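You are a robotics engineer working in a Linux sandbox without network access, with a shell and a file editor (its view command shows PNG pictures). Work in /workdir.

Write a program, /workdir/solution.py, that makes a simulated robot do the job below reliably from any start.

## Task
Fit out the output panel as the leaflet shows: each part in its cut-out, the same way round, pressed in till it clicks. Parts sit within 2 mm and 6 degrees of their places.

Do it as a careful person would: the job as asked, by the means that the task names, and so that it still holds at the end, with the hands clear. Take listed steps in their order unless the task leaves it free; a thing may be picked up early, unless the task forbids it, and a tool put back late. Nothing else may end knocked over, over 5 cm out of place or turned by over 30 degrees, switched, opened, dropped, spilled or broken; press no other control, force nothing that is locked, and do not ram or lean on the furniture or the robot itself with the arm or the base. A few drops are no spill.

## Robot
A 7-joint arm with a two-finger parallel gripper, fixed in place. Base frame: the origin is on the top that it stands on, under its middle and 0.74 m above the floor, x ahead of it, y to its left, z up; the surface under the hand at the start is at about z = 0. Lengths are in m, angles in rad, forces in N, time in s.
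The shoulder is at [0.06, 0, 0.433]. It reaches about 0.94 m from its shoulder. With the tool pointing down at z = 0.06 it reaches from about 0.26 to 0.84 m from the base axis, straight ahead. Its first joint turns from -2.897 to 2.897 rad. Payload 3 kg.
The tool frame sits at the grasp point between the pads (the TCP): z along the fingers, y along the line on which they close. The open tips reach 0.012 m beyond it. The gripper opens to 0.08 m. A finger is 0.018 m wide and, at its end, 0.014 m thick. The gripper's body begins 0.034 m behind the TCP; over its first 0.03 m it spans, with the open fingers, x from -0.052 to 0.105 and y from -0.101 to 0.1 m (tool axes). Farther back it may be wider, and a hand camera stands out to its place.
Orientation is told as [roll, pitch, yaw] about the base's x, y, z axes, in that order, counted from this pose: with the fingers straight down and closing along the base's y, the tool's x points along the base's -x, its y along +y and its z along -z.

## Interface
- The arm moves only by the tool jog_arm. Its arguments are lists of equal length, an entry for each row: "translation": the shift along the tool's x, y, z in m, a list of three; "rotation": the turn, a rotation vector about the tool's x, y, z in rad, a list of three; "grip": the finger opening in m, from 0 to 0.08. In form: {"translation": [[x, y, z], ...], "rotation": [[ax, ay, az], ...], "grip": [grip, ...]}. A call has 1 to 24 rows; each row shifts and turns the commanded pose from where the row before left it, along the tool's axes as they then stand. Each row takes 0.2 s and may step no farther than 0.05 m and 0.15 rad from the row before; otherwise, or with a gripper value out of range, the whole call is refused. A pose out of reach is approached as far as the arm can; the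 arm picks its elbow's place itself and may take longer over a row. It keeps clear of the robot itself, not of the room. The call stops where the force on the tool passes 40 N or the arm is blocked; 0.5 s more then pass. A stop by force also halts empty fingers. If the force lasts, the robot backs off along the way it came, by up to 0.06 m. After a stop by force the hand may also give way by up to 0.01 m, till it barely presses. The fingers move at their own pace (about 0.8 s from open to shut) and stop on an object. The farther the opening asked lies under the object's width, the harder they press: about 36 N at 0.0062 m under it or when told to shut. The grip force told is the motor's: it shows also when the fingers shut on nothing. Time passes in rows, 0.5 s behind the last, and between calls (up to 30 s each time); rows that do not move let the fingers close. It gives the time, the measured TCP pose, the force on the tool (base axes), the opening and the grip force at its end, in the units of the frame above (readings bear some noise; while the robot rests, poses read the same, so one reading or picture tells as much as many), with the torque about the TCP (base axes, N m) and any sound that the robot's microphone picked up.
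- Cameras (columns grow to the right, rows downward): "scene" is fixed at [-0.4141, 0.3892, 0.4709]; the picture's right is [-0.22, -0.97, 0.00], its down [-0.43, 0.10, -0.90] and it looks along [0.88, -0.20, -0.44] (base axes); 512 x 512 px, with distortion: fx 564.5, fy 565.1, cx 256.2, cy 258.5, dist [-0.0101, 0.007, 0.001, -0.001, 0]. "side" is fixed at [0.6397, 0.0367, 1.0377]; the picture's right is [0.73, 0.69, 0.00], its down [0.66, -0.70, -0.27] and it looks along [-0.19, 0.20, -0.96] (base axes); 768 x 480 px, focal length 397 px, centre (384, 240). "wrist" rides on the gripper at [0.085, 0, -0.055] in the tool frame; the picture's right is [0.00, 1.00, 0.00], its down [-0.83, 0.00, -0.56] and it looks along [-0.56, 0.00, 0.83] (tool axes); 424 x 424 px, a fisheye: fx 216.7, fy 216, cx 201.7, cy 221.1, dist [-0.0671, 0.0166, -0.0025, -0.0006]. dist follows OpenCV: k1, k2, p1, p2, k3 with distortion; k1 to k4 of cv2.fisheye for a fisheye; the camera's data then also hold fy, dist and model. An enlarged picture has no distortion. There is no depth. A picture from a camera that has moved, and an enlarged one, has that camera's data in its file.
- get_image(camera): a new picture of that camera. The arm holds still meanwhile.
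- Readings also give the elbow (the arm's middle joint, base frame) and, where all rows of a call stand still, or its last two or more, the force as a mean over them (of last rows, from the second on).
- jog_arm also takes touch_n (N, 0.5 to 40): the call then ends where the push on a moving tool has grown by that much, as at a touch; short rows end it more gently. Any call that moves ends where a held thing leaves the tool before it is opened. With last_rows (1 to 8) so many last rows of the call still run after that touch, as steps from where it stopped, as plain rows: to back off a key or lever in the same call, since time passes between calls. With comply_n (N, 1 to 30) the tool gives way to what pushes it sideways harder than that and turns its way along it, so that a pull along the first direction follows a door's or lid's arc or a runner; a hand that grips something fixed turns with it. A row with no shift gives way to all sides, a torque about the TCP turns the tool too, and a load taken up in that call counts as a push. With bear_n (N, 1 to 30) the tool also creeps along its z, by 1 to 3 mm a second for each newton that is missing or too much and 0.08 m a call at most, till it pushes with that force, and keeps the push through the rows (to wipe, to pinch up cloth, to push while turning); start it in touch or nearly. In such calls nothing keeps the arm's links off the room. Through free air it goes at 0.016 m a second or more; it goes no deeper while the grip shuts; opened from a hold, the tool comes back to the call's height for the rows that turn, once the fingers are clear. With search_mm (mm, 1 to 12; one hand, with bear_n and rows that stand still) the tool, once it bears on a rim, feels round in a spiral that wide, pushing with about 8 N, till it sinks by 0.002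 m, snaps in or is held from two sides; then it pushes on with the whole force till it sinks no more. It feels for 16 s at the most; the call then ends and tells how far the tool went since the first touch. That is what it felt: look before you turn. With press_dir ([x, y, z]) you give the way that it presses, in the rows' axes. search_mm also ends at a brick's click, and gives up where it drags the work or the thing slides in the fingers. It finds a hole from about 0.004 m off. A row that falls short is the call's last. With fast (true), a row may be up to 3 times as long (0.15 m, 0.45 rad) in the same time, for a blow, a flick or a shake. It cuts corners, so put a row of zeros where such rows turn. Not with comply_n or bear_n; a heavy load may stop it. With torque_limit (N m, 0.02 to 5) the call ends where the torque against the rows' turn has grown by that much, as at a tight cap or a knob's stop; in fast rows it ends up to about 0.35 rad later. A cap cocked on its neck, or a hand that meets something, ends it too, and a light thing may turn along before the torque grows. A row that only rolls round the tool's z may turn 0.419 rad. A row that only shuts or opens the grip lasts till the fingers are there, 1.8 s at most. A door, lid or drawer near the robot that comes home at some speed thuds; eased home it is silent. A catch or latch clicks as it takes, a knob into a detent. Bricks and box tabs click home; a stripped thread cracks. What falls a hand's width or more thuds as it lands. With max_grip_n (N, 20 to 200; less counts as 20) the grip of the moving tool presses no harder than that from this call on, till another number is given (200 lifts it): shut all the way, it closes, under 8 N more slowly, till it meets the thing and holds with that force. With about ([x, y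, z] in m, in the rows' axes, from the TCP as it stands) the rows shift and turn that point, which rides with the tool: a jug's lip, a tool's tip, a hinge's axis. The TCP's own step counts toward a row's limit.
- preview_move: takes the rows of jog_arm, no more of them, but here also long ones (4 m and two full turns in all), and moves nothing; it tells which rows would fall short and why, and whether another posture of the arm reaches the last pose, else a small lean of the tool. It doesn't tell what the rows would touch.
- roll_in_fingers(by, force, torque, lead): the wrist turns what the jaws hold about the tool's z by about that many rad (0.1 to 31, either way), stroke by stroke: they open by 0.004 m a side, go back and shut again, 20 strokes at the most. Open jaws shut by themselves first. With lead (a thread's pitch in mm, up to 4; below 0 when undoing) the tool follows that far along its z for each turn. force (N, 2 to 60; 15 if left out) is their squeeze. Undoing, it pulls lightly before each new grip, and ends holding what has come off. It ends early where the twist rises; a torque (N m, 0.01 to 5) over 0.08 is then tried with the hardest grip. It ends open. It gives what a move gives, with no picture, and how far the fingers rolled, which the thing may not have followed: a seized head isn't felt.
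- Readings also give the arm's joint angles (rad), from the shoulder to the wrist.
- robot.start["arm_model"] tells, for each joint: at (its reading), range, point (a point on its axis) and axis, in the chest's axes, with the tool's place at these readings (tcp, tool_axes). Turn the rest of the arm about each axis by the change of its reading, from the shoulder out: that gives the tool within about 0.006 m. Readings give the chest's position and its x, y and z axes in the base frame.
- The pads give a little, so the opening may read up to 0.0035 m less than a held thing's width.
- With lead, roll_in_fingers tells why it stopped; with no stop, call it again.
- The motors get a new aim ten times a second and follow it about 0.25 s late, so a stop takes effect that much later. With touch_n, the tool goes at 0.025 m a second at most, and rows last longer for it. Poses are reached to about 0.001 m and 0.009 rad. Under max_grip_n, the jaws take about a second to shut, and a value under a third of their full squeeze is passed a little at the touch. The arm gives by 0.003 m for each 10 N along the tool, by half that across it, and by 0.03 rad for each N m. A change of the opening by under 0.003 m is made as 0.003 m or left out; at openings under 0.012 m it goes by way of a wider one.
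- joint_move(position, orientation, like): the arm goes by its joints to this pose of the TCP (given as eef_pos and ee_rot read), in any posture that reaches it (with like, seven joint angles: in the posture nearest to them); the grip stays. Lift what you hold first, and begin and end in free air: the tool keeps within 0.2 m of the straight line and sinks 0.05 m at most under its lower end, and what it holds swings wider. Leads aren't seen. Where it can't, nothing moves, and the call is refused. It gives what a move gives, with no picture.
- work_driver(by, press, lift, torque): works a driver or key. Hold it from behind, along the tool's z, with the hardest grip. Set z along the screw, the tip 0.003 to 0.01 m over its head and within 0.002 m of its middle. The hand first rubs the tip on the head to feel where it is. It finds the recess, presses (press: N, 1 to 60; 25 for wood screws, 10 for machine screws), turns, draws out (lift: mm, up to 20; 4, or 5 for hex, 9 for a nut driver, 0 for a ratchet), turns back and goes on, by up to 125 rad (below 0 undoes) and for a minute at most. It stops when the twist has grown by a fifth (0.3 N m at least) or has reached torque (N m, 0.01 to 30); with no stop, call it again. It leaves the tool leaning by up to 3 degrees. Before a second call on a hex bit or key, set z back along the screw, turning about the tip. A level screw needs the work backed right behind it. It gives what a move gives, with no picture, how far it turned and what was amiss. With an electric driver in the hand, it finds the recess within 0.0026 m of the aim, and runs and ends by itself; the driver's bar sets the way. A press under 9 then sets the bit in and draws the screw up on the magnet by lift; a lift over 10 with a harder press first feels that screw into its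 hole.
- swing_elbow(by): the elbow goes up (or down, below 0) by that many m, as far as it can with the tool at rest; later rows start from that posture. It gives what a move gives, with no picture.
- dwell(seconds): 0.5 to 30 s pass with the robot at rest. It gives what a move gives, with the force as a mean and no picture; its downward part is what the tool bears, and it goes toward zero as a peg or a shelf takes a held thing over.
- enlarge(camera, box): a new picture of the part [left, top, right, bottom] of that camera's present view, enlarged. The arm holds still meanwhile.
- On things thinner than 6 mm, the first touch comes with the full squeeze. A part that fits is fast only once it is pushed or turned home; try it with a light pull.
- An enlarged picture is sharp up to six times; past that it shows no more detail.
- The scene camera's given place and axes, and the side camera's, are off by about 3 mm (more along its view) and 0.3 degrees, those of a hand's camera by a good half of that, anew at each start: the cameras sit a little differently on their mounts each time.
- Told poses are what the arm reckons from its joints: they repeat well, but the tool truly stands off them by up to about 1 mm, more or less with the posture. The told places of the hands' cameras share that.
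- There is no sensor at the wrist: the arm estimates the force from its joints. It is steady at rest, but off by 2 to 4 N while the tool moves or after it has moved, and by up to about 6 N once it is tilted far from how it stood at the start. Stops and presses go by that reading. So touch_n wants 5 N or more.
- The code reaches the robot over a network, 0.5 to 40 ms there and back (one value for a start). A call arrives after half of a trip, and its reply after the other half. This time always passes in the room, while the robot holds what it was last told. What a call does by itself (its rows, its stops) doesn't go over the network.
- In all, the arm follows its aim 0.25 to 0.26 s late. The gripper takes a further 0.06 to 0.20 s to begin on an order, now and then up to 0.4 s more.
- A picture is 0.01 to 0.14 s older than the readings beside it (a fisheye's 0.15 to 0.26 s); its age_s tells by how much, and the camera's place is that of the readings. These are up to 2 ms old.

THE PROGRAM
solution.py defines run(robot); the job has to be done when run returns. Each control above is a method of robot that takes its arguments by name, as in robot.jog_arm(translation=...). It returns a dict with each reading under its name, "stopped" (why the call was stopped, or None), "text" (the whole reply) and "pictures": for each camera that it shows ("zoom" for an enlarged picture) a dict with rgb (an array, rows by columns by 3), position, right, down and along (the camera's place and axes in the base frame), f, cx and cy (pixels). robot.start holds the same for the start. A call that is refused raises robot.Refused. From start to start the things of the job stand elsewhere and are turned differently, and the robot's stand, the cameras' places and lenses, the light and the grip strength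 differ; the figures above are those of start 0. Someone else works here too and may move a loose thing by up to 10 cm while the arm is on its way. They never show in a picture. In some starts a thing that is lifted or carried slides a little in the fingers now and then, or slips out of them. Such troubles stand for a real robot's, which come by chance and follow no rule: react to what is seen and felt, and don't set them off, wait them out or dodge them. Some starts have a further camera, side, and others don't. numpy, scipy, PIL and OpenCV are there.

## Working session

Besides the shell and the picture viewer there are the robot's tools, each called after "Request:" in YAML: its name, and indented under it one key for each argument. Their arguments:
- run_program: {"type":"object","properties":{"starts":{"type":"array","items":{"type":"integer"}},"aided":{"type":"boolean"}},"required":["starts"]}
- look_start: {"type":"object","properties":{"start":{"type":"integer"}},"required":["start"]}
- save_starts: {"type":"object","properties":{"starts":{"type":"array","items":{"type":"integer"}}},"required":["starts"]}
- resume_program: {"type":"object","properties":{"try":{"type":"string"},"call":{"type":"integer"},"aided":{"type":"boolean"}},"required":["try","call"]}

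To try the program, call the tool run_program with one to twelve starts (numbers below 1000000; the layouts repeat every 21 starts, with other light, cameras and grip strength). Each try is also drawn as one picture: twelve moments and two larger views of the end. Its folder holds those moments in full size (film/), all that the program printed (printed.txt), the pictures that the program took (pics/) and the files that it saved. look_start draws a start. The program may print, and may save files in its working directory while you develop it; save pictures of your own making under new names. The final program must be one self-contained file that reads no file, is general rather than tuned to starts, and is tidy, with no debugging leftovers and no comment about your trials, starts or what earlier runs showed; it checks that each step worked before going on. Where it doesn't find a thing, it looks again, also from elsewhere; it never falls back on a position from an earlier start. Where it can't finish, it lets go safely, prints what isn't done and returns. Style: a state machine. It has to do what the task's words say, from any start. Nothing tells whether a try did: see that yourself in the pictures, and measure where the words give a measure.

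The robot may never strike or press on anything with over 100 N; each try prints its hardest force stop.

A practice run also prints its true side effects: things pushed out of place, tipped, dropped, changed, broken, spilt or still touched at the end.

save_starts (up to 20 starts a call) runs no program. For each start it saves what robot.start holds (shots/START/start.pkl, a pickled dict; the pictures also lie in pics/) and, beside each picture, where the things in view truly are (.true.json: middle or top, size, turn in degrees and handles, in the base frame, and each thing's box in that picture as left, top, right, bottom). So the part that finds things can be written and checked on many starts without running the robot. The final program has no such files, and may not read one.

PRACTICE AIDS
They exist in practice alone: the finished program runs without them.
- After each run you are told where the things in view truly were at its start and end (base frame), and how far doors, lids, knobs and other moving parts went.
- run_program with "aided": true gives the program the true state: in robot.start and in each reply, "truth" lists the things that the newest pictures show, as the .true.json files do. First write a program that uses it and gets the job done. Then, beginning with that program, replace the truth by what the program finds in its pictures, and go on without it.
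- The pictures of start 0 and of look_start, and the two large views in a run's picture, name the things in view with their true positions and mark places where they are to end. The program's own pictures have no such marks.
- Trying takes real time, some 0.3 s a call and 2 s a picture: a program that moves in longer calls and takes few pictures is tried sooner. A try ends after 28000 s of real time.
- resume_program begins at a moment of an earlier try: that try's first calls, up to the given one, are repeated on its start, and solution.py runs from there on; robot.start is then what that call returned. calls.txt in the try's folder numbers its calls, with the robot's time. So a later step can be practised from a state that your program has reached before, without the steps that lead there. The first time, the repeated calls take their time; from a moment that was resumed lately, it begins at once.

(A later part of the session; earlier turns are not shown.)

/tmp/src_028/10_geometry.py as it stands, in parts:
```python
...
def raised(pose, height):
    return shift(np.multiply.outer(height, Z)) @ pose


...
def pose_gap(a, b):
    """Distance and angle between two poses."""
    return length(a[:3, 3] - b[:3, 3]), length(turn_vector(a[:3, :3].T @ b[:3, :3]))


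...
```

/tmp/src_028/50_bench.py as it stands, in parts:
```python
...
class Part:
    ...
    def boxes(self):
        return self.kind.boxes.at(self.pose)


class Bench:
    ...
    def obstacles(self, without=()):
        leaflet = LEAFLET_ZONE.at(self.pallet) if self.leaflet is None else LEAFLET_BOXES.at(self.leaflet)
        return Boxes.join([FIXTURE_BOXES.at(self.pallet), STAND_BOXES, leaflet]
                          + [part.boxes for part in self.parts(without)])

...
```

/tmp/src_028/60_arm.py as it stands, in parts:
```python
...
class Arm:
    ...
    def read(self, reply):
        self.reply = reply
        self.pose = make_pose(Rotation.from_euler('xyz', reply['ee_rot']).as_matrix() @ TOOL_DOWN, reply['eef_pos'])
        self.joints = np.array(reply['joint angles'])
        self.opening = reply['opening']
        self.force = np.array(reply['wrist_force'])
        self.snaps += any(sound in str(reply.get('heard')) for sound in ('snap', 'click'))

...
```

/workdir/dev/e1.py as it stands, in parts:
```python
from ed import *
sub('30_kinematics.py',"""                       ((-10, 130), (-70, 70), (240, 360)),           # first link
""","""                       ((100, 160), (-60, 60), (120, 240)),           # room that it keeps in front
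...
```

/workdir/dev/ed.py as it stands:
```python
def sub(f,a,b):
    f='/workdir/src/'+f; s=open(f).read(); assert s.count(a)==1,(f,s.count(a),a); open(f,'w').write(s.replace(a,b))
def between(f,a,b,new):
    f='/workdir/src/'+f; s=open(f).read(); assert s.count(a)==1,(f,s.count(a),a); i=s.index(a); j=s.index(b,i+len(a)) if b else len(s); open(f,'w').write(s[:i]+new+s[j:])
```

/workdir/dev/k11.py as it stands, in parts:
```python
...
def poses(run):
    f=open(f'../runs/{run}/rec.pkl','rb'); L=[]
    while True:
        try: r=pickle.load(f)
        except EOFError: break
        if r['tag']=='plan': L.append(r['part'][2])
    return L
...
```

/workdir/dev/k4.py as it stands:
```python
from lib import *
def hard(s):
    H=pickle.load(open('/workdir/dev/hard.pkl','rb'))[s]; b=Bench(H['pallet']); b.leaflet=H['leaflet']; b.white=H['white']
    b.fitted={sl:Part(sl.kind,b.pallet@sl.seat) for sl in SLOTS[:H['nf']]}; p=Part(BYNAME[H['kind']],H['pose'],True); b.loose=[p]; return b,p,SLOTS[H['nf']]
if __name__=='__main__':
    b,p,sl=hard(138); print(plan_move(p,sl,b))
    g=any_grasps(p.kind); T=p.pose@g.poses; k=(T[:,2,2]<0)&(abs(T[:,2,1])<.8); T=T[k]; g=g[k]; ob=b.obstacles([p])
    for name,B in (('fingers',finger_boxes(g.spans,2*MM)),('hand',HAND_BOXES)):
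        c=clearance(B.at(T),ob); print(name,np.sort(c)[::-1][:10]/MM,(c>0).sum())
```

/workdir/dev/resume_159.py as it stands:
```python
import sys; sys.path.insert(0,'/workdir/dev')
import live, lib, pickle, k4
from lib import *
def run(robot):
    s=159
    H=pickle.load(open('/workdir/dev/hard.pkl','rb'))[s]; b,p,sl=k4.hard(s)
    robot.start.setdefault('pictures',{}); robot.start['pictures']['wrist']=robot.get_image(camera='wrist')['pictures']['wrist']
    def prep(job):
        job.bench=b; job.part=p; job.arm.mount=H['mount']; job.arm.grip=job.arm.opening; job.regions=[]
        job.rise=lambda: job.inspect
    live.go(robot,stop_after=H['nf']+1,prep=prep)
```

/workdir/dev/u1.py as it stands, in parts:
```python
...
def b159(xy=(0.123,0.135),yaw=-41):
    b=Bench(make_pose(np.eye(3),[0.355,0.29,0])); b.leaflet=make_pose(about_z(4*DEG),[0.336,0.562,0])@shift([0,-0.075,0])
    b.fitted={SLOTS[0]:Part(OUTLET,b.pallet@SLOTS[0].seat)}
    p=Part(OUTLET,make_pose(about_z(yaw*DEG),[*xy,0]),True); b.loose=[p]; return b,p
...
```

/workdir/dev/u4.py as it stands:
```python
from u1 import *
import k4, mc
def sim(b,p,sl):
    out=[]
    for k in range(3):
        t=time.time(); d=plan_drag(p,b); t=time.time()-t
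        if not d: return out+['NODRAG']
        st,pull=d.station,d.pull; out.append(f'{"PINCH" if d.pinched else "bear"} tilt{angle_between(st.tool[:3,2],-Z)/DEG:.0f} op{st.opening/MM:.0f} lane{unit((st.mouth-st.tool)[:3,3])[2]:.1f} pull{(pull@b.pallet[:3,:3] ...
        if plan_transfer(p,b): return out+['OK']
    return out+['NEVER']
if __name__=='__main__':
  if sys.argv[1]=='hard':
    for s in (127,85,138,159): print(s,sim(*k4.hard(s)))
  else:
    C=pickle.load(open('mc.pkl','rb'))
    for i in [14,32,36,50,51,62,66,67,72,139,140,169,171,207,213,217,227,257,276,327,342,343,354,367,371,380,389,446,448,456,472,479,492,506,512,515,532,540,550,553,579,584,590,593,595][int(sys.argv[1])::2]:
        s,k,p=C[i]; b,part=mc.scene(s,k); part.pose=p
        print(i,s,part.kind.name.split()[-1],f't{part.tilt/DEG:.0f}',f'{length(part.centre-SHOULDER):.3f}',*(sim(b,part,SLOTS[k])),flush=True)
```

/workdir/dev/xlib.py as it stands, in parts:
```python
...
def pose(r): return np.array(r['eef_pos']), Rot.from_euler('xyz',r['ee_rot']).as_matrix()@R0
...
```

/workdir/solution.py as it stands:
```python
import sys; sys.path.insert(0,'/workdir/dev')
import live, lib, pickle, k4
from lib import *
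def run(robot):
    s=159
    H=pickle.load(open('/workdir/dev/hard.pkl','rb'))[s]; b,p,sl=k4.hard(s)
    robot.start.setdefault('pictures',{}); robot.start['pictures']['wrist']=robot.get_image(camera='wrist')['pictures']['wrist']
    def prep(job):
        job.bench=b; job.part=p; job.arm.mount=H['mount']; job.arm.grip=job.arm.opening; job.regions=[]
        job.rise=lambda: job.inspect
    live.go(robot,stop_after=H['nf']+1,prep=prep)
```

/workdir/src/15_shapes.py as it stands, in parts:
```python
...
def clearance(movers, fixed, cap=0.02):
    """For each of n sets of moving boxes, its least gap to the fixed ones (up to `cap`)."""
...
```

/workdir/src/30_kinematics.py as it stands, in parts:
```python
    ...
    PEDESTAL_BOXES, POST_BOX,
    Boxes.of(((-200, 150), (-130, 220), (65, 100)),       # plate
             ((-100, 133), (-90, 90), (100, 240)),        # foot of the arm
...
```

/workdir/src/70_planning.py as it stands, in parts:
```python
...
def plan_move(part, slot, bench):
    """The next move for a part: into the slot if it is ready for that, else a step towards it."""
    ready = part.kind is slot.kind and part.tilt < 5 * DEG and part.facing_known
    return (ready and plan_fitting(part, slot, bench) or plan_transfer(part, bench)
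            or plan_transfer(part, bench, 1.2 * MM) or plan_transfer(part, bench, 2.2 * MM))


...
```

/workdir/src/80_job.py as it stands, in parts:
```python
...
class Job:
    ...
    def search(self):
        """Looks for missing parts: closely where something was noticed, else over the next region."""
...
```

```bash
cd /workdir/dev; export OMP_NUM_THREADS=1 OPENBLAS_NUM_THREADS=1; python - <<'E'
from ed import *
sub('30_kinematics.py','((-200, 150), (-130, 220), (65, 100)),  ','((-200, 150), (-130, 220), (67, 100)),  ')
E
python u4.py hard; cat > u5.py <<'E'
from u4 import *
rng=np.random.default_rng(int(sys.argv[1]))
for i in range(16):
    x=rng.uniform(0.095,0.15); y=rng.uniform(0.09,0.135); yaw=rng.uniform(0,90)
    b,p=b159((x,y),yaw)
    if clearance(p.kind.boxes.at(raised(p.pose,.003)[None]),b.obstacles([p]))[0]<0: continue
    m=plan_move(p,SLOTS[1],b)
    print(round(x,3),round(y,3),round(yaw),'PLAN tw%.0f'%(pose_gap(p.pose@m.grasp.poses[0],m.pick.tool)[1]/DEG) if m else sim(b,p,SLOTS[1]),flush=True)
E
(python u5.py 0 > o1.txt & python u5.py 1 > o2.txt; wait); sort -n o1.txt o2.txt | cut -c1-200
```

```text
127 ['bear tilt40 op7 lane1.0 pull[-48.  13.] c15.0 2s', 'OK']
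85 ['bear tilt36 op7 lane1.0 pull[-4. 14.] c14.2 2s', 'bear tilt36 op7 lane1.0 pull[-11.  11.] c17.9 2s', 'bear tilt40 op7 lane1.0 pull[-50.  -0.] c19.2 2s', 'OK']
138 ['PINCH tilt60 op77 lane0.5 pull[ 25. -43.] c9.4 1s', 'OK']
159 ['PINCH tilt60 op70 lane0.5 pull[ 35. -35.] c6.5 1s', 'OK']
0.096 0.127 82 ['NODRAG']
0.097 0.114 41 ['NODRAG']
0.097 0.124 48 ['NODRAG']
0.098 0.119 77 ['NODRAG']
0.102 0.12 58 ['NODRAG']
0.105 0.129 49 ['NODRAG']
0.106 0.102 68 ['NODRAG']
0.11 0.097 87 ['NODRAG']
0.11 0.112 88 PLAN tw0
0.111 0.109 3 PLAN tw0
0.113 0.125 27 ['PINCH tilt60 op76 lane0.5 pull[ 35. -35.] c8.7 2s', 'OK']
0.115 0.116 29 ['PINCH tilt60 op78 lane0.5 pull[ 48. -13.] c8.8 1s', 'OK']
0.12 0.096 36 ['NODRAG']
0.122 0.13 84 PLAN tw15
0.123 0.095 56 ['bear tilt44 op7 lane0.7 pull[50.  0.] c19.3 1s', 'OK']
0.123 0.113 68 PLAN tw15
0.123 0.133 13 PLAN tw15
0.128 0.102 76 PLAN tw15
0.128 0.105 35 ['PINCH tilt54 op78 lane0.6 pull[ 48. -13.] c9.1 2s', 'OK']
0.128 0.123 49 PLAN tw45
0.129 0.107 90 PLAN tw0
0.13 0.102 4 PLAN tw0
0.133 0.108 12 PLAN tw0
0.135 0.114 28 PLAN tw15
0.138 0.118 83 PLAN tw0
0.141 0.108 49 PLAN tw45
0.142 0.092 66 PLAN tw15
0.144 0.1 56 PLAN tw30
0.146 0.127 0 PLAN tw0
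0.147 0.104 38 PLAN tw30
0.148 0.123 49 PLAN tw45
0.149 0.121 59 PLAN tw15
```

```bash
cd /workdir; cp dev/resume_159.py solution.py
```

```text
(no output)
```

Request:
resume_program:
  try: "038_start159"
  call: 303

```text
start 159: the program ran to its end; ended at 763 s after 278 calls; force stops 0; side effects: none; picture: runs/041_start159/film.png
truly, at the start (base frame, m): mains outlet middle [0.019, 0.326, 0.028], turned 3.0 degrees; mains outlet middle [0.171, 0.157, 0.024], turned -38.0 degrees; volt meter middle [0.694, 0.362, 0.027], turned -96.0 degrees; charging module middle [0.705, 0.273, 0.019], turned 157.0 degrees; rocker switch middle [0.621, 0.147, 0.014], turned -111.0 degrees; reset breaker middle [0.512, 0.263, 0.024], turned -177.0 degrees; pilot lamp middle [0.629, 0.42, 0.015], turned -19.0 degrees; panel leaflet middle [0.336, 0.562, 0.133], turned 4.0 degrees; output panel middle [0.355, 0.29, 0.042], turned 0.0 degrees
truly, at the end (base frame, m): mains outlet middle [0.265, 0.288, 0.038], turned 0.0 degrees; mains outlet middle [0.323, 0.288, 0.038], turned 0.0 degrees; volt meter middle [0.694, 0.362, 0.027], turned -96.0 degrees; charging module middle [0.705, 0.273, 0.019], turned 157.0 degrees; rocker switch middle [0.621, 0.147, 0.014], turned -111.0 degrees; reset breaker middle [0.512, 0.263, 0.024], turned -178.0 degrees; pilot lamp middle [0.629, 0.42, 0.015], turned -19.0 degrees; output panel middle [0.355, 0.29, 0.042], turned 0.0 degrees; output panel pallet middle [0.355, 0.29, 0.023], turned 0.0 degrees; panel leaflet middle [0.336, 0.562, 0.133], turned 4.0 degrees
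Fitted: mains outlet
Not fitted: volt meter, charging module, rocker switch, pilot lamp, reset breaker
PINCH outT0 WITHDRAW outT0 WITHDRAW outT0 WITHDRAW outT0 slid(-0,-0,7|0.5) slid(-2,1,4|0.2) LOSE@carry_over outF0 real=278
```

```bash
cd /workdir; cut -c1-260 runs/041_start159/log.txt | grep -v "joint_move\|dwell\|enlarge\|fit part\|line ok=True" | head -90
```

```text
== inspect real=0 #0 outlet(-231.2,-159.8,13.7 t0)
     found 3 views ['outlet(-231.7,-157.9,13.6 t0)'] left [] 1.3s
== plan real=6 #9 outlet(-231.7,-157.9,13.6 t0)
== drag real=7 #9 outlet(-231.7,-157.9,13.6 t0)
     drag pinched True tilt 60 part in tool [-10.1   0.   10.5] axis [ 0.86 -0.   -0.5 ] pull [ 35. -35.   0.] lane [0.9 0.  0.5]
  #10 jog_arm t=402.6 real=9+2.3 {'n': 1, 'g': 0.0699} [0.2049, 0.2108, 0.1247] F=[1.1, -1.9, 0.0] op=0.0702 {'mean force': [1.11, -1.86, -0.05]}
     still_there True 144/337
  #15 jog_arm t=413.3 real=16+1.7 {'touch_n': 10, 'n': 13, 'g': 0.0699} [0.1277, 0.1326, 0.0282] F=[1.9, 1.1, 1.3] op=0.0702 
  #16 jog_arm t=415.0 real=18+1.4 {'max_grip_n': 30.0, 'n': 1, 'g': 0.0} [0.1278, 0.1326, 0.0281] F=[1.7, 0.7, 1.5] op=0.0637 {'mean force': [1.79, 1.1, 1.51]}
  #17 jog_arm t=418.9 real=19+3.8 {'touch_n': 15, 'n': 17, 'g': 0.0} [0.1623, 0.0967, 0.0279] F=[1.2, 1.9, 1.7] op=0.0637 
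  #18 jog_arm t=419.9 real=23+0.6 {'n': 1, 'g': 0.0699} [0.1622, 0.0967, 0.0279] F=[0.4, 2.2, 0.4] op=0.0697 {'mean force': [0.44, 2.19, 0.36]}
  #19 jog_arm t=422.8 real=23+1.5 {'n': 12, 'g': 0.0699} [0.2146, 0.0965, 0.0579] F=[0.6, 0.4, -0.1] op=0.0697 
== inspect real=25 #19 outlet(-214.1,-175.4,13.5 t0)
     found 3 views ['outlet(-197.4,-193.7,13.4 t0)'] left [] 0.5s
== plan real=33 #29 outlet(-197.4,-193.7,13.4 t0)
== reach real=33 #29 outlet(-197.4,-193.7,13.4 t0)
     move T0 w=46 open=76 at=[ 3.  0. 28.] tw=30 tilt 55->55 lean 0 to [ 120. -165.    0.] cost 12.6+1.6 lane=[ 0.8 -0.2  0.6]
  #30 jog_arm t=436.4 real=33+0.9 {'n': 1, 'g': 0.0757} [0.2398, 0.1711, 0.1241] F=[2.1, -2.0, -0.1] op=0.0757 {'mean force': [2.13, -1.97, -0.08]}
     still_there True 1819/2126
  #34 jog_arm t=443.2 real=38+0.5 {'n': 1, 'g': 0.0757} [0.1977, 0.0896, 0.0536] F=[1.4, 1.4, 2.3] op=0.0757 
  #35 jog_arm t=445.6 real=38+1.2 {'touch_n': 10, 'n': 9, 'g': 0.0757} [0.1617, 0.097, 0.0283] F=[1.2, 0.8, 0.9] op=0.0757 
     still_there True 1205/1502
== grip real=40 #37 outlet(-197.1,-193.5,13.5 t0)
  #38 jog_arm t=448.6 real=40+1.5 {'max_grip_n': 30.0, 'n': 1, 'g': 0.0} [0.1615, 0.097, 0.028] F=[1.2, 0.9, 0.7] op=0.0612 {'mean force': [1.23, 0.88, 0.74]}
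== withdraw real=42 #38 outlet(-197.1,-193.5,13.5 t0)
  #39 jog_arm t=449.6 real=42+0.6 {'n': 1, 'g': 0.0757} [0.1615, 0.097, 0.028] F=[1.2, 1.0, 0.7] op=0.0752 {'mean force': [1.22, 0.92, 0.67]}
  #40 jog_arm t=450.7 real=42+0.6 {'n': 3, 'g': 0.0757} [0.2095, 0.087, 0.0624] F=[-0.2, 1.1, 1.2] op=0.0752 
== inspect real=43 #40 outlet(-197.1,-193.5,13.5 t0)
     found 3 views ['outlet(-197.1,-192.5,13.6 t0)'] left [] 0.6s
== plan real=53 #51 outlet(-197.1,-192.5,13.6 t0)
== reach real=53 #51 outlet(-197.1,-192.5,13.6 t0)
     move T0 w=46 open=76 at=[ 3.  0. 28.] tw=30 tilt 55->55 lean 0 to [ 120. -165.    0.] cost 16.2+1.6 lane=[ 0.8 -0.1  0.6]
  #52 jog_arm t=468.1 real=53+1.0 {'n': 1, 'g': 0.0757} [0.2681, 0.0671, 0.1245] F=[-1.3, 2.1, -0.2] op=0.0752 {'mean force': [-1.28, 2.16, -0.1]}
     still_there True 1829/2148
  #56 jog_arm t=475.1 real=58+0.5 {'n': 1, 'g': 0.0757} [0.1975, 0.0913, 0.0539] F=[2.0, 1.0, 2.6] op=0.0752 
  #57 jog_arm t=477.6 real=58+1.3 {'touch_n': 10, 'n': 10, 'g': 0.0757} [0.1613, 0.0978, 0.0281] F=[1.0, 2.8, 1.3] op=0.0752 
     still_there True 998/1479
== grip real=61 #59 outlet(-197.1,-192.5,14.0 t0)
  #60 jog_arm t=480.7 real=61+1.5 {'max_grip_n': 30.0, 'n': 1, 'g': 0.0} [0.1615, 0.0979, 0.0282] F=[1.0, 2.9, 1.7] op=0.0614 {'mean force': [0.94, 2.9, 1.49]}
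== withdraw real=62 #60 outlet(-197.1,-192.5,14.0 t0)
  #61 jog_arm t=481.7 real=62+0.6 {'n': 1, 'g': 0.0757} [0.1615, 0.0979, 0.0281] F=[1.0, 2.9, 1.4] op=0.0754 {'mean force': [0.98, 2.86, 1.45]}
  #62 jog_arm t=483.0 real=63+0.8 {'n': 4, 'g': 0.0757} [0.2096, 0.0894, 0.0626] F=[-0.3, 2.0, -0.1] op=0.0754 
== inspect real=63 #62 outlet(-197.1,-192.5,14.0 t0)
     found 3 views ['outlet(-196.8,-192.1,13.6 t0)'] left [] 0.5s
== plan real=74 #73 outlet(-196.8,-192.1,13.6 t0)
== reach real=74 #73 outlet(-196.8,-192.1,13.6 t0)
     move T0 w=46 open=76 at=[ 3.  0. 28.] tw=30 tilt 55->55 lean 0 to [ 120. -165.    0.] cost 20.1+1.6 lane=[ 0.8 -0.1  0.6]
  #74 jog_arm t=500.3 real=74+0.8 {'n': 1, 'g': 0.0757} [0.268, 0.0675, 0.1247] F=[0.4, 3.8, 0.4] op=0.0754 {'mean force': [0.37, 3.64, 0.34]}
     still_there True 1817/2148
  #78 jog_arm t=507.3 real=79+0.5 {'n': 1, 'g': 0.0757} [0.198, 0.0917, 0.0535] F=[1.5, 1.7, 1.5] op=0.0754 
  #79 jog_arm t=509.6 real=79+1.3 {'touch_n': 10, 'n': 9, 'g': 0.0757} [0.1619, 0.098, 0.0279] F=[2.0, 1.5, 1.9] op=0.0754 
     still_there True 1176/1526
== grip real=82 #81 outlet(-196.9,-192.0,13.4 t0)
  #82 jog_arm t=512.7 real=82+1.5 {'max_grip_n': 30.0, 'n': 1, 'g': 0.0} [0.162, 0.098, 0.028] F=[2.0, 1.6, 2.1] op=0.0614 {'mean force': [1.95, 1.54, 2.0]}
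== withdraw real=83 #82 outlet(-196.9,-192.0,13.4 t0)
  #83 jog_arm t=513.6 real=83+0.7 {'n': 1, 'g': 0.0757} [0.162, 0.098, 0.0279] F=[2.1, 1.5, 1.8] op=0.0754 {'mean force': [1.96, 1.5, 1.9]}
  #84 jog_arm t=515.0 real=84+0.7 {'n': 4, 'g': 0.0757} [0.2105, 0.0897, 0.0627] F=[-0.9, 2.1, -1.1] op=0.0754 
== inspect real=84 #84 outlet(-196.9,-192.0,13.4 t0)
     found 3 views ['outlet(-196.9,-191.7,13.5 t0)'] left [] 0.5s
== plan real=95 #95 outlet(-196.9,-191.7,13.5 t0)
== reach real=95 #95 outlet(-196.9,-191.7,13.5 t0)
     move T0 w=46 open=77 at=[21.  0. 28.] tw=15 tilt 60->56 lean 4 to [ 121. -165.    1.] cost 8.6+2.8 lane=[ 0.8 -0.4  0.5]
  #96 jog_arm t=532.3 real=95+0.9 {'n': 1, 'g': 0.0772} [0.2676, 0.0686, 0.1243] F=[0.1, 2.5, 0.0] op=0.0754 {'mean force': [0.21, 2.53, -0.01]}
     still_there True 1929/2236
  #100 jog_arm t=539.4 real=100+0.4 {'n': 1, 'g': 0.0772} [0.2108, 0.0698, 0.0503] F=[-0.5, 1.3, 1.9] op=0.0754 
  #101 jog_arm t=541.8 real=100+1.2 {'touch_n': 10, 'n': 9, 'g': 0.0772} [0.1755, 0.086, 0.0275] F=[2.4, 0.7, 1.3] op=0.0754 
     still_there True 1738/2009
== grip real=103 #103 outlet(-197.1,-191.7,13.5 t0)
  #104 jog_arm t=545.2 real=103+1.8 {'max_grip_n': 30.0, 'n': 1, 'g': 0.0} [0.1756, 0.0859, 0.0275] F=[2.4, 0.6, 1.5] op=0.0467 {'mean force': [2.4, 0.67, 1.45]}
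  #105 jog_arm t=548.4 real=104+2.7 {'touch_n': 15, 'n': 13, 'g': 0.0} [0.2221, 0.0639, 0.0571] F=[-1.4, 2.9, 1.1] op=0.0467 
== carry_over real=107 #105 outlet(-197.1,-191.7,13.5 t0)
     fit phand [-0.06  2.26 -0.11 -6.44 -0.    3.7 ] sup=0.50
     fit phand [-2.21 -1.13  0.78  3.43 -2.13  1.95] sup=0.19
     LOSE
== choose real=113 #111 outlet(-51.7,-206.3,35.3 t1)
== search real=113 #111 outlet(-51.7,-206.3,35.3 t1)
     found 12 views ['breaker(156.5,-26.8,23.1 t84)', 'switch(266.7,-143.4,13.7 t170?)'] left [array([337., -17.,  29.]), array([139.,  19.,  81.]), array([ -57., -215.,   36.]), array([ -22., -189.,   76.])] 5.1s
== choose real=129 #129 outlet(-51.7,-206.3,35.3 t1)
== search real=129 #129 outlet(-51.7,-206.3,35.3 t1)
     found 3 views ['module(350.3,-17.2,19.1 t94)'] left [] 0.5s
== choose real=140 #138 outlet(-51.7,-206.3,35.3 t1)
== search real=140 #138 outlet(-51.7,-206.3,35.3 t1)
     found 3 views [] left [] 0.2s
== choose real=148 #147 outlet(-51.7,-206.3,35.3 t1)
== search real=148 #147 outlet(-51.7,-206.3,35.3 t1)
     found 3 views ['outlet(-88.9,-211.9,13.6 t0)'] left [] 0.5s
== choose real=155 #156 outlet(-51.7,-206.3,35.3 t1)
== search real=155 #156 outlet(-51.7,-206.3,35.3 t1)
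     found 3 views [] left [] 0.2s
== choose real=164 #165 outlet(-51.7,-206.3,35.3 t1)
```

```bash
cd /workdir; grep -l "== withdraw" runs/0{18,22,23,28,37}*/log.txt | while read f; do echo $f; grep -E "move |== withdraw|max_grip_n" $f | grep -B2 -A2 "== withdraw" | sed -E 's/\[[-0-9., ]+\] F=\[[-0-9., ]+\]//; s/\{.mean.*//' | cut -c1-150; done | head -80; grep -h "move T" runs/0{22,23,28,37}*/log.txt | grep -oE "w=[0-9]+ .* tw=[0-9]+" | awk '{print $1,$NF}' | awk '{split($2,a,"="); if (a[2]>=14) print $1, int((a[2]+4)/15)*15}' | sort | uniq -c
```

```text
runs/018_start70/log.txt
  #483 joint_move t=639.6 real=552+2.1 {}  op=0.0688 dq=0.01 q=[-0.02, 0.88, 0.21, 1.76, 0.67, 1.09, 0.62] 
  #490 jog_arm t=648.1 real=558+4.5 {'max_grip_n': 30.0, 'n': 1, 'g': 0.0}  op=0.0166 
== withdraw real=563 #490 breaker(111.6,-83.8,23.6 t85)
  #493 joint_move t=653.0 real=566+1.0 {}  op=0.068 dq=0.02 q=[0.45, 0.53, -0.03, 2.26, 0.02, 0.34, 0.67] 
  #496 joint_move t=657.6 real=568+2.0 {}  op=0.068 dq=0.03 q=[0.29, 0.56, 0.05, 2.21, -0.03, 0.38, -1.48] 
runs/018_start76/log.txt
  #292 joint_move t=385.3 real=338+1.1 {}  op=0.0647 dq=0.00 q=[-1.01, 1.26, -0.23, 1.1, -0.81, 0.45, -1.9] 
  #299 jog_arm t=393.1 real=343+2.0 {'max_grip_n': 30.0, 'n': 1, 'g': 0.0}  op=0.0367 
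== withdraw real=345 #299 switch(355.5,101.8,18.3 t65)
  #302 joint_move t=397.4 real=347+1.0 {}  op=0.0647 dq=0.02 q=[-1.25, 1.35, 0.03, 0.68, -0.02, 1.1, -0.97] 
  #305 joint_move t=401.7 real=349+1.6 {}  op=0.0647 dq=0.09 q=[-1.15, 1.35, -0.09, 0.68, 0.09, 1.11, 0.88] 
runs/022_start85/log.txt
  #614 joint_move t=646.1 real=643+0.6 {}  op=0.0471 dq=0.04 q=[0.45, 1.0, 0.04, 1.13, -0.27, 0.84, -2.24] 
  #615 joint_move t=652.2 real=644+3.1 {}  op=0.0471 dq=0.01 q=[0.51, 1.3, -0.19, 0.96, 0.78, 0.75, 1.73] 
== withdraw real=651 #621 lamp(283.1,158.2,7.1 t85)
  #624 joint_move t=661.7 real=652+1.0 {}  op=0.0471 dq=0.01 q=[0.49, 1.11, -0.02, 0.88, 0.01, 1.14, 0.99] 
  #625 joint_move t=662.8 real=654+0.6 {}  op=0.0471 dq=0.01 q=[0.48, 1.35, -0.02, 0.71, 0.01, 1.07, 1.0] 
runs/022_start91/log.txt
  #832 joint_move t=927.1 real=891+2.6 {}  op=0.0685 dq=0.01 q=[-0.04, 0.87, 0.23, 1.78, 0.67, 1.06, 0.6] 
  #839 jog_arm t=935.4 real=897+4.8 {'max_grip_n': 30.0, 'n': 1, 'g': 0.0}  op=0.0165 
== withdraw real=902 #839 breaker(112.0,-83.4,23.6 t84)
  #842 joint_move t=940.2 real=905+1.0 {}  op=0.0685 dq=0.02 q=[0.45, 0.53, -0.03, 2.27, 0.02, 0.34, 0.67] 
  #845 joint_move t=944.9 real=907+2.0 {}  op=0.0685 dq=0.05 q=[0.28, 0.56, 0.05, 2.2, -0.05, 0.38, -1.46] 
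--
  #852 joint_move t=953.9 real=916+0.8 {}  op=0.0685 dq=0.01 q=[0.07, 0.81, 0.17, 1.85, 0.66, 0.92, -2.51] 
  #859 jog_arm t=961.9 real=921+3.7 {'max_grip_n': 30.0, 'n': 1, 'g': 0.0}  op=0.0154 
== withdraw real=924 #859 breaker(112.5,-76.8,23.5 t85)
  #862 joint_move t=967.0 real=928+1.0 {}  op=0.0675 dq=0.04 q=[0.31, 0.59, 0.05, 2.13, -0.04, 0.43, -2.24] 
  #865 joint_move t=971.6 real=930+1.8 {}  op=0.0675 dq=0.00 q=[0.39, 0.53, 0.0, 2.28, 0.0, 0.33, -0.13] 
runs/023_start102/log.txt
  #470 joint_move t=607.5 real=556+3.8 {}  op=0.0548 dq=0.01 q=[0.14, 1.27, 0.01, 0.94, -0.01, 0.84, -3.09] 
  #477 jog_arm t=615.8 real=564+3.2 {'max_grip_n': 30.0, 'n': 1, 'g': 0.0}  op=0.0191 
== withdraw real=567 #477 lamp(334.8,-34.2,22.0 t84)
  #480 joint_move t=621.9 real=572+1.2 {}  op=0.0551 dq=0.03 q=[0.11, 1.36, -0.02, 0.65, 0.03, 1.14, -2.0] 
  #483 joint_move t=626.7 real=574+2.0 {}  op=0.0551 dq=0.02 q=[0.16, 1.11, -0.02, 1.12, 0.02, 0.9, 0.13] 
runs/023_start97/log.txt
  #343 joint_move t=399.7 real=372+1.4 {}  op=0.0643 dq=0.02 q=[-1.01, 1.26, -0.23, 1.1, -0.79, 0.46, -1.91] 
  #350 jog_arm t=406.8 real=377+1.8 {'max_grip_n': 30.0, 'n': 1, 'g': 0.0}  op=0.0367 
== withdraw real=379 #350 switch(355.1,102.7,18.6 t65)
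  #353 joint_move t=411.0 real=381+1.1 {}  op=0.0646 dq=0.01 q=[-1.25, 1.35, 0.02, 0.68, -0.01, 1.11, -0.97] 
  #356 joint_move t=415.3 real=383+1.5 {}  op=0.0646 dq=0.11 q=[-1.15, 1.36, -0.11, 0.66, 0.11, 1.12, 0.88] 
runs/028_start112/log.txt
  #655 joint_move t=745.4 real=603+2.4 {}  op=0.0673 dq=0.01 q=[-0.06, 0.92, 0.22, 1.71, 0.69, 1.17, 0.57] 
  #662 jog_arm t=753.7 real=609+3.2 {'max_grip_n': 30.0, 'n': 1, 'g': 0.0}  op=0.0164 
== withdraw real=612 #662 breaker(111.6,-83.4,22.7 t84)
  #665 joint_move t=758.4 real=614+0.8 {}  op=0.0676 dq=0.03 q=[0.46, 0.53, -0.04, 2.27, 0.02, 0.34, 0.66] 
  #668 joint_move t=763.0 real=616+1.5 {}  op=0.0676 dq=0.04 q=[0.29, 0.56, 0.05, 2.2, -0.04, 0.38, -1.47] 
--
  #677 joint_move t=779.8 real=625+1.6 {}  op=0.0476 dq=0.08 q=[-0.88, 1.11, 0.98, 2.33, -0.05, 0.08, 1.52] 
  #678 joint_move t=780.7 real=627+0.4 {}  op=0.0476 dq=0.02 q=[-0.84, 1.21, 0.91, 2.27, -0.14, 0.06, 1.52] 
== withdraw real=630 #682 breaker(110.1,-76.6,23.9 t84)
  #685 joint_move t=787.8 real=632+0.6 {}  op=0.0476 dq=0.03 q=[-0.96, 0.99, 1.1, 2.4, -0.03, 0.14, 1.59] {'stops so far': '1, the hardest at 40 N'}
  #686 joint_move t=789.6 real=633+0.8 {}  op=0.0476 dq=0.02 q=[-0.27, 0.75, 0.55, 2.34, 0.01, 0.24, 0.71] {'stops so far': '1, the hardest at 40 N'}
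runs/037_start129/log.txt
     move T179 w=17 open=34 at=[-14.   0.   1.] tw=0 tilt 35->55 lean 90 to [  75. -235.   18.] cost 3.2+11.6 lane=[-0.  0.  1.]
  #310 joint_move t=361.8 real=374+3.0 {}  op=0.034 dq=0.05 q=[0.17, 1.28, -0.05, 0.95, 0.81, 0.97, -1.91] 
== withdraw real=381 #316 module(363.6,-35.2,16.1 t179)
  #319 joint_move t=371.0 real=382+1.0 {}  op=0.034 dq=0.01 q=[0.22, 1.31, 0.02, 0.76, 0.0, 1.07, -1.87] 
  #322 joint_move t=375.7 real=384+1.9 {}  op=0.034 dq=0.01 q=[0.27, 1.11, -0.0, 1.13, 0.0, 0.88, 0.27] 
runs/037_start139/log.txt
  #393 joint_move t=447.4 real=455+1.3 {}  op=0.0648 dq=0.01 q=[-1.01, 1.26, -0.24, 1.1, -0.79, 0.45, -1.9] 
  #400 jog_arm t=454.6 real=461+1.4 {'max_grip_n': 30.0, 'n': 1, 'g': 0.0}  op=0.0381 
== withdraw real=462 #400 switch(354.8,103.9,18.5 t66)
  #403 joint_move t=458.8 real=464+1.1 {}  op=0.0644 dq=0.01 q=[-1.25, 1.35, 0.02, 0.68, -0.01, 1.11, -0.98] 
  #406 joint_move t=463.2 real=466+1.8 {}  op=0.0644 dq=0.03 q=[-1.17, 1.35, -0.04, 0.68, 0.03, 1.11, 0.9] 
--
  #413 joint_move t=480.3 real=476+3.6 {}  op=0.0574 dq=0.08 q=[-1.01, 1.36, -0.22, 0.87, -0.47, 0.73, 1.16] 
  #420 jog_arm t=487.7 real=483+1.6 {'max_grip_n': 30.0, 'n': 1, 'g': 0.0}  op=0.036 
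== withdraw real=485 #420 switch(355.6,107.9,19.2 t63)
  #423 joint_move t=491.5 real=486+0.8 {}  op=0.057 dq=0.01 q=[-1.18, 1.32, -0.02, 0.73, 0.01, 1.08, 0.64] 
  #426 joint_move t=495.8 real=488+1.7 {}  op=0.057 dq=0.04 q=[-1.33, 1.16, 0.07, 1.08, 0.2, 0.78, -1.18] 
      8 w=17 15
      5 w=17 30
      4 w=17 45
      4 w=22 15
      4 w=22 30
      4 w=22 45
      1 w=28 15
      2 w=32 15
      2 w=32 30
      2 w=32 45
      2 w=33 15
      3 w=34 15
      1 w=36 15
      1 w=39 15
      4 w=46 15
```

```bash
cd /workdir; python - <<'E'
import glob,re,collections
import numpy as np
rows=[]
for f in sorted(glob.glob('runs/0[23][0-9]*/log.txt')+glob.glob('runs/04*/log.txt')+glob.glob('runs/018*/log.txt')):
    L=open(f).read().split('\n')
    for i,l in enumerate(L):
        m=re.match(r'\s+move T(\d+) w=(\d+) open=\d+ at=\[([^\]]+)\] tw=(\d+) tilt (\d+)',l)
        if not m: continue
        kind=L[i-1].split('#')[1].split()[1].split('(')[0]
        at=np.array(m[3].split(),float); out='ok'; gripped=False
        for k in L[i+1:]:
            if k.startswith('== grip'): gripped=True
            if k.startswith('== withdraw'): gripped=False; break
            if 'LOSE' in k: out='LOSE'; break
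            mm=re.search(r'fit phand \[([^\]]+)\]',k)
            if mm:
                d=np.array(mm[1].split(),float)
                if np.linalg.norm(d[3:])>8 or np.linalg.norm(d[:3])>4: out='slid'
            if k.startswith('== inspect') or k.startswith('== choose'): break
        if gripped: rows.append((kind,int(np.hypot(*at[:2])//5*5),out))
c=collections.defaultdict(collections.Counter)
for k,a,o in rows: c[k,a][o]+=1
for k in sorted(c): print(k,dict(c[k]))
E
```

```text
('breaker', 0) {'LOSE': 2, 'slid': 2, 'ok': 14}
('breaker', 5) {'slid': 15, 'ok': 35, 'LOSE': 2}
('breaker', 10) {'ok': 12, 'slid': 3, 'LOSE': 1}
('lamp', 0) {'ok': 1}
('lamp', 5) {'slid': 24, 'ok': 47}
('lamp', 10) {'ok': 13, 'slid': 1}
('meter', 0) {'ok': 16, 'LOSE': 1}
('meter', 5) {'ok': 4}
('meter', 10) {'ok': 9, 'LOSE': 1}
('meter', 20) {'ok': 1}
('module', 0) {'ok': 11, 'slid': 1}
('module', 5) {'ok': 27, 'slid': 1, 'LOSE': 2}
('module', 10) {'ok': 32, 'slid': 2, 'LOSE': 1}
('module', 15) {'ok': 9, 'slid': 1, 'LOSE': 1}
('outlet', 0) {'slid': 3, 'ok': 28, 'LOSE': 2}
('outlet', 5) {'ok': 1}
('outlet', 10) {'ok': 2}
('outlet', 15) {'ok': 7, 'LOSE': 2}
('outlet', 20) {'ok': 3, 'slid': 2, 'LOSE': 3}
('switch', 0) {'ok': 4}
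('switch', 5) {'ok': 23, 'LOSE': 1, 'slid': 1}
('switch', 10) {'ok': 27, 'LOSE': 1, 'slid': 3}
('switch', 15) {'ok': 2}
```

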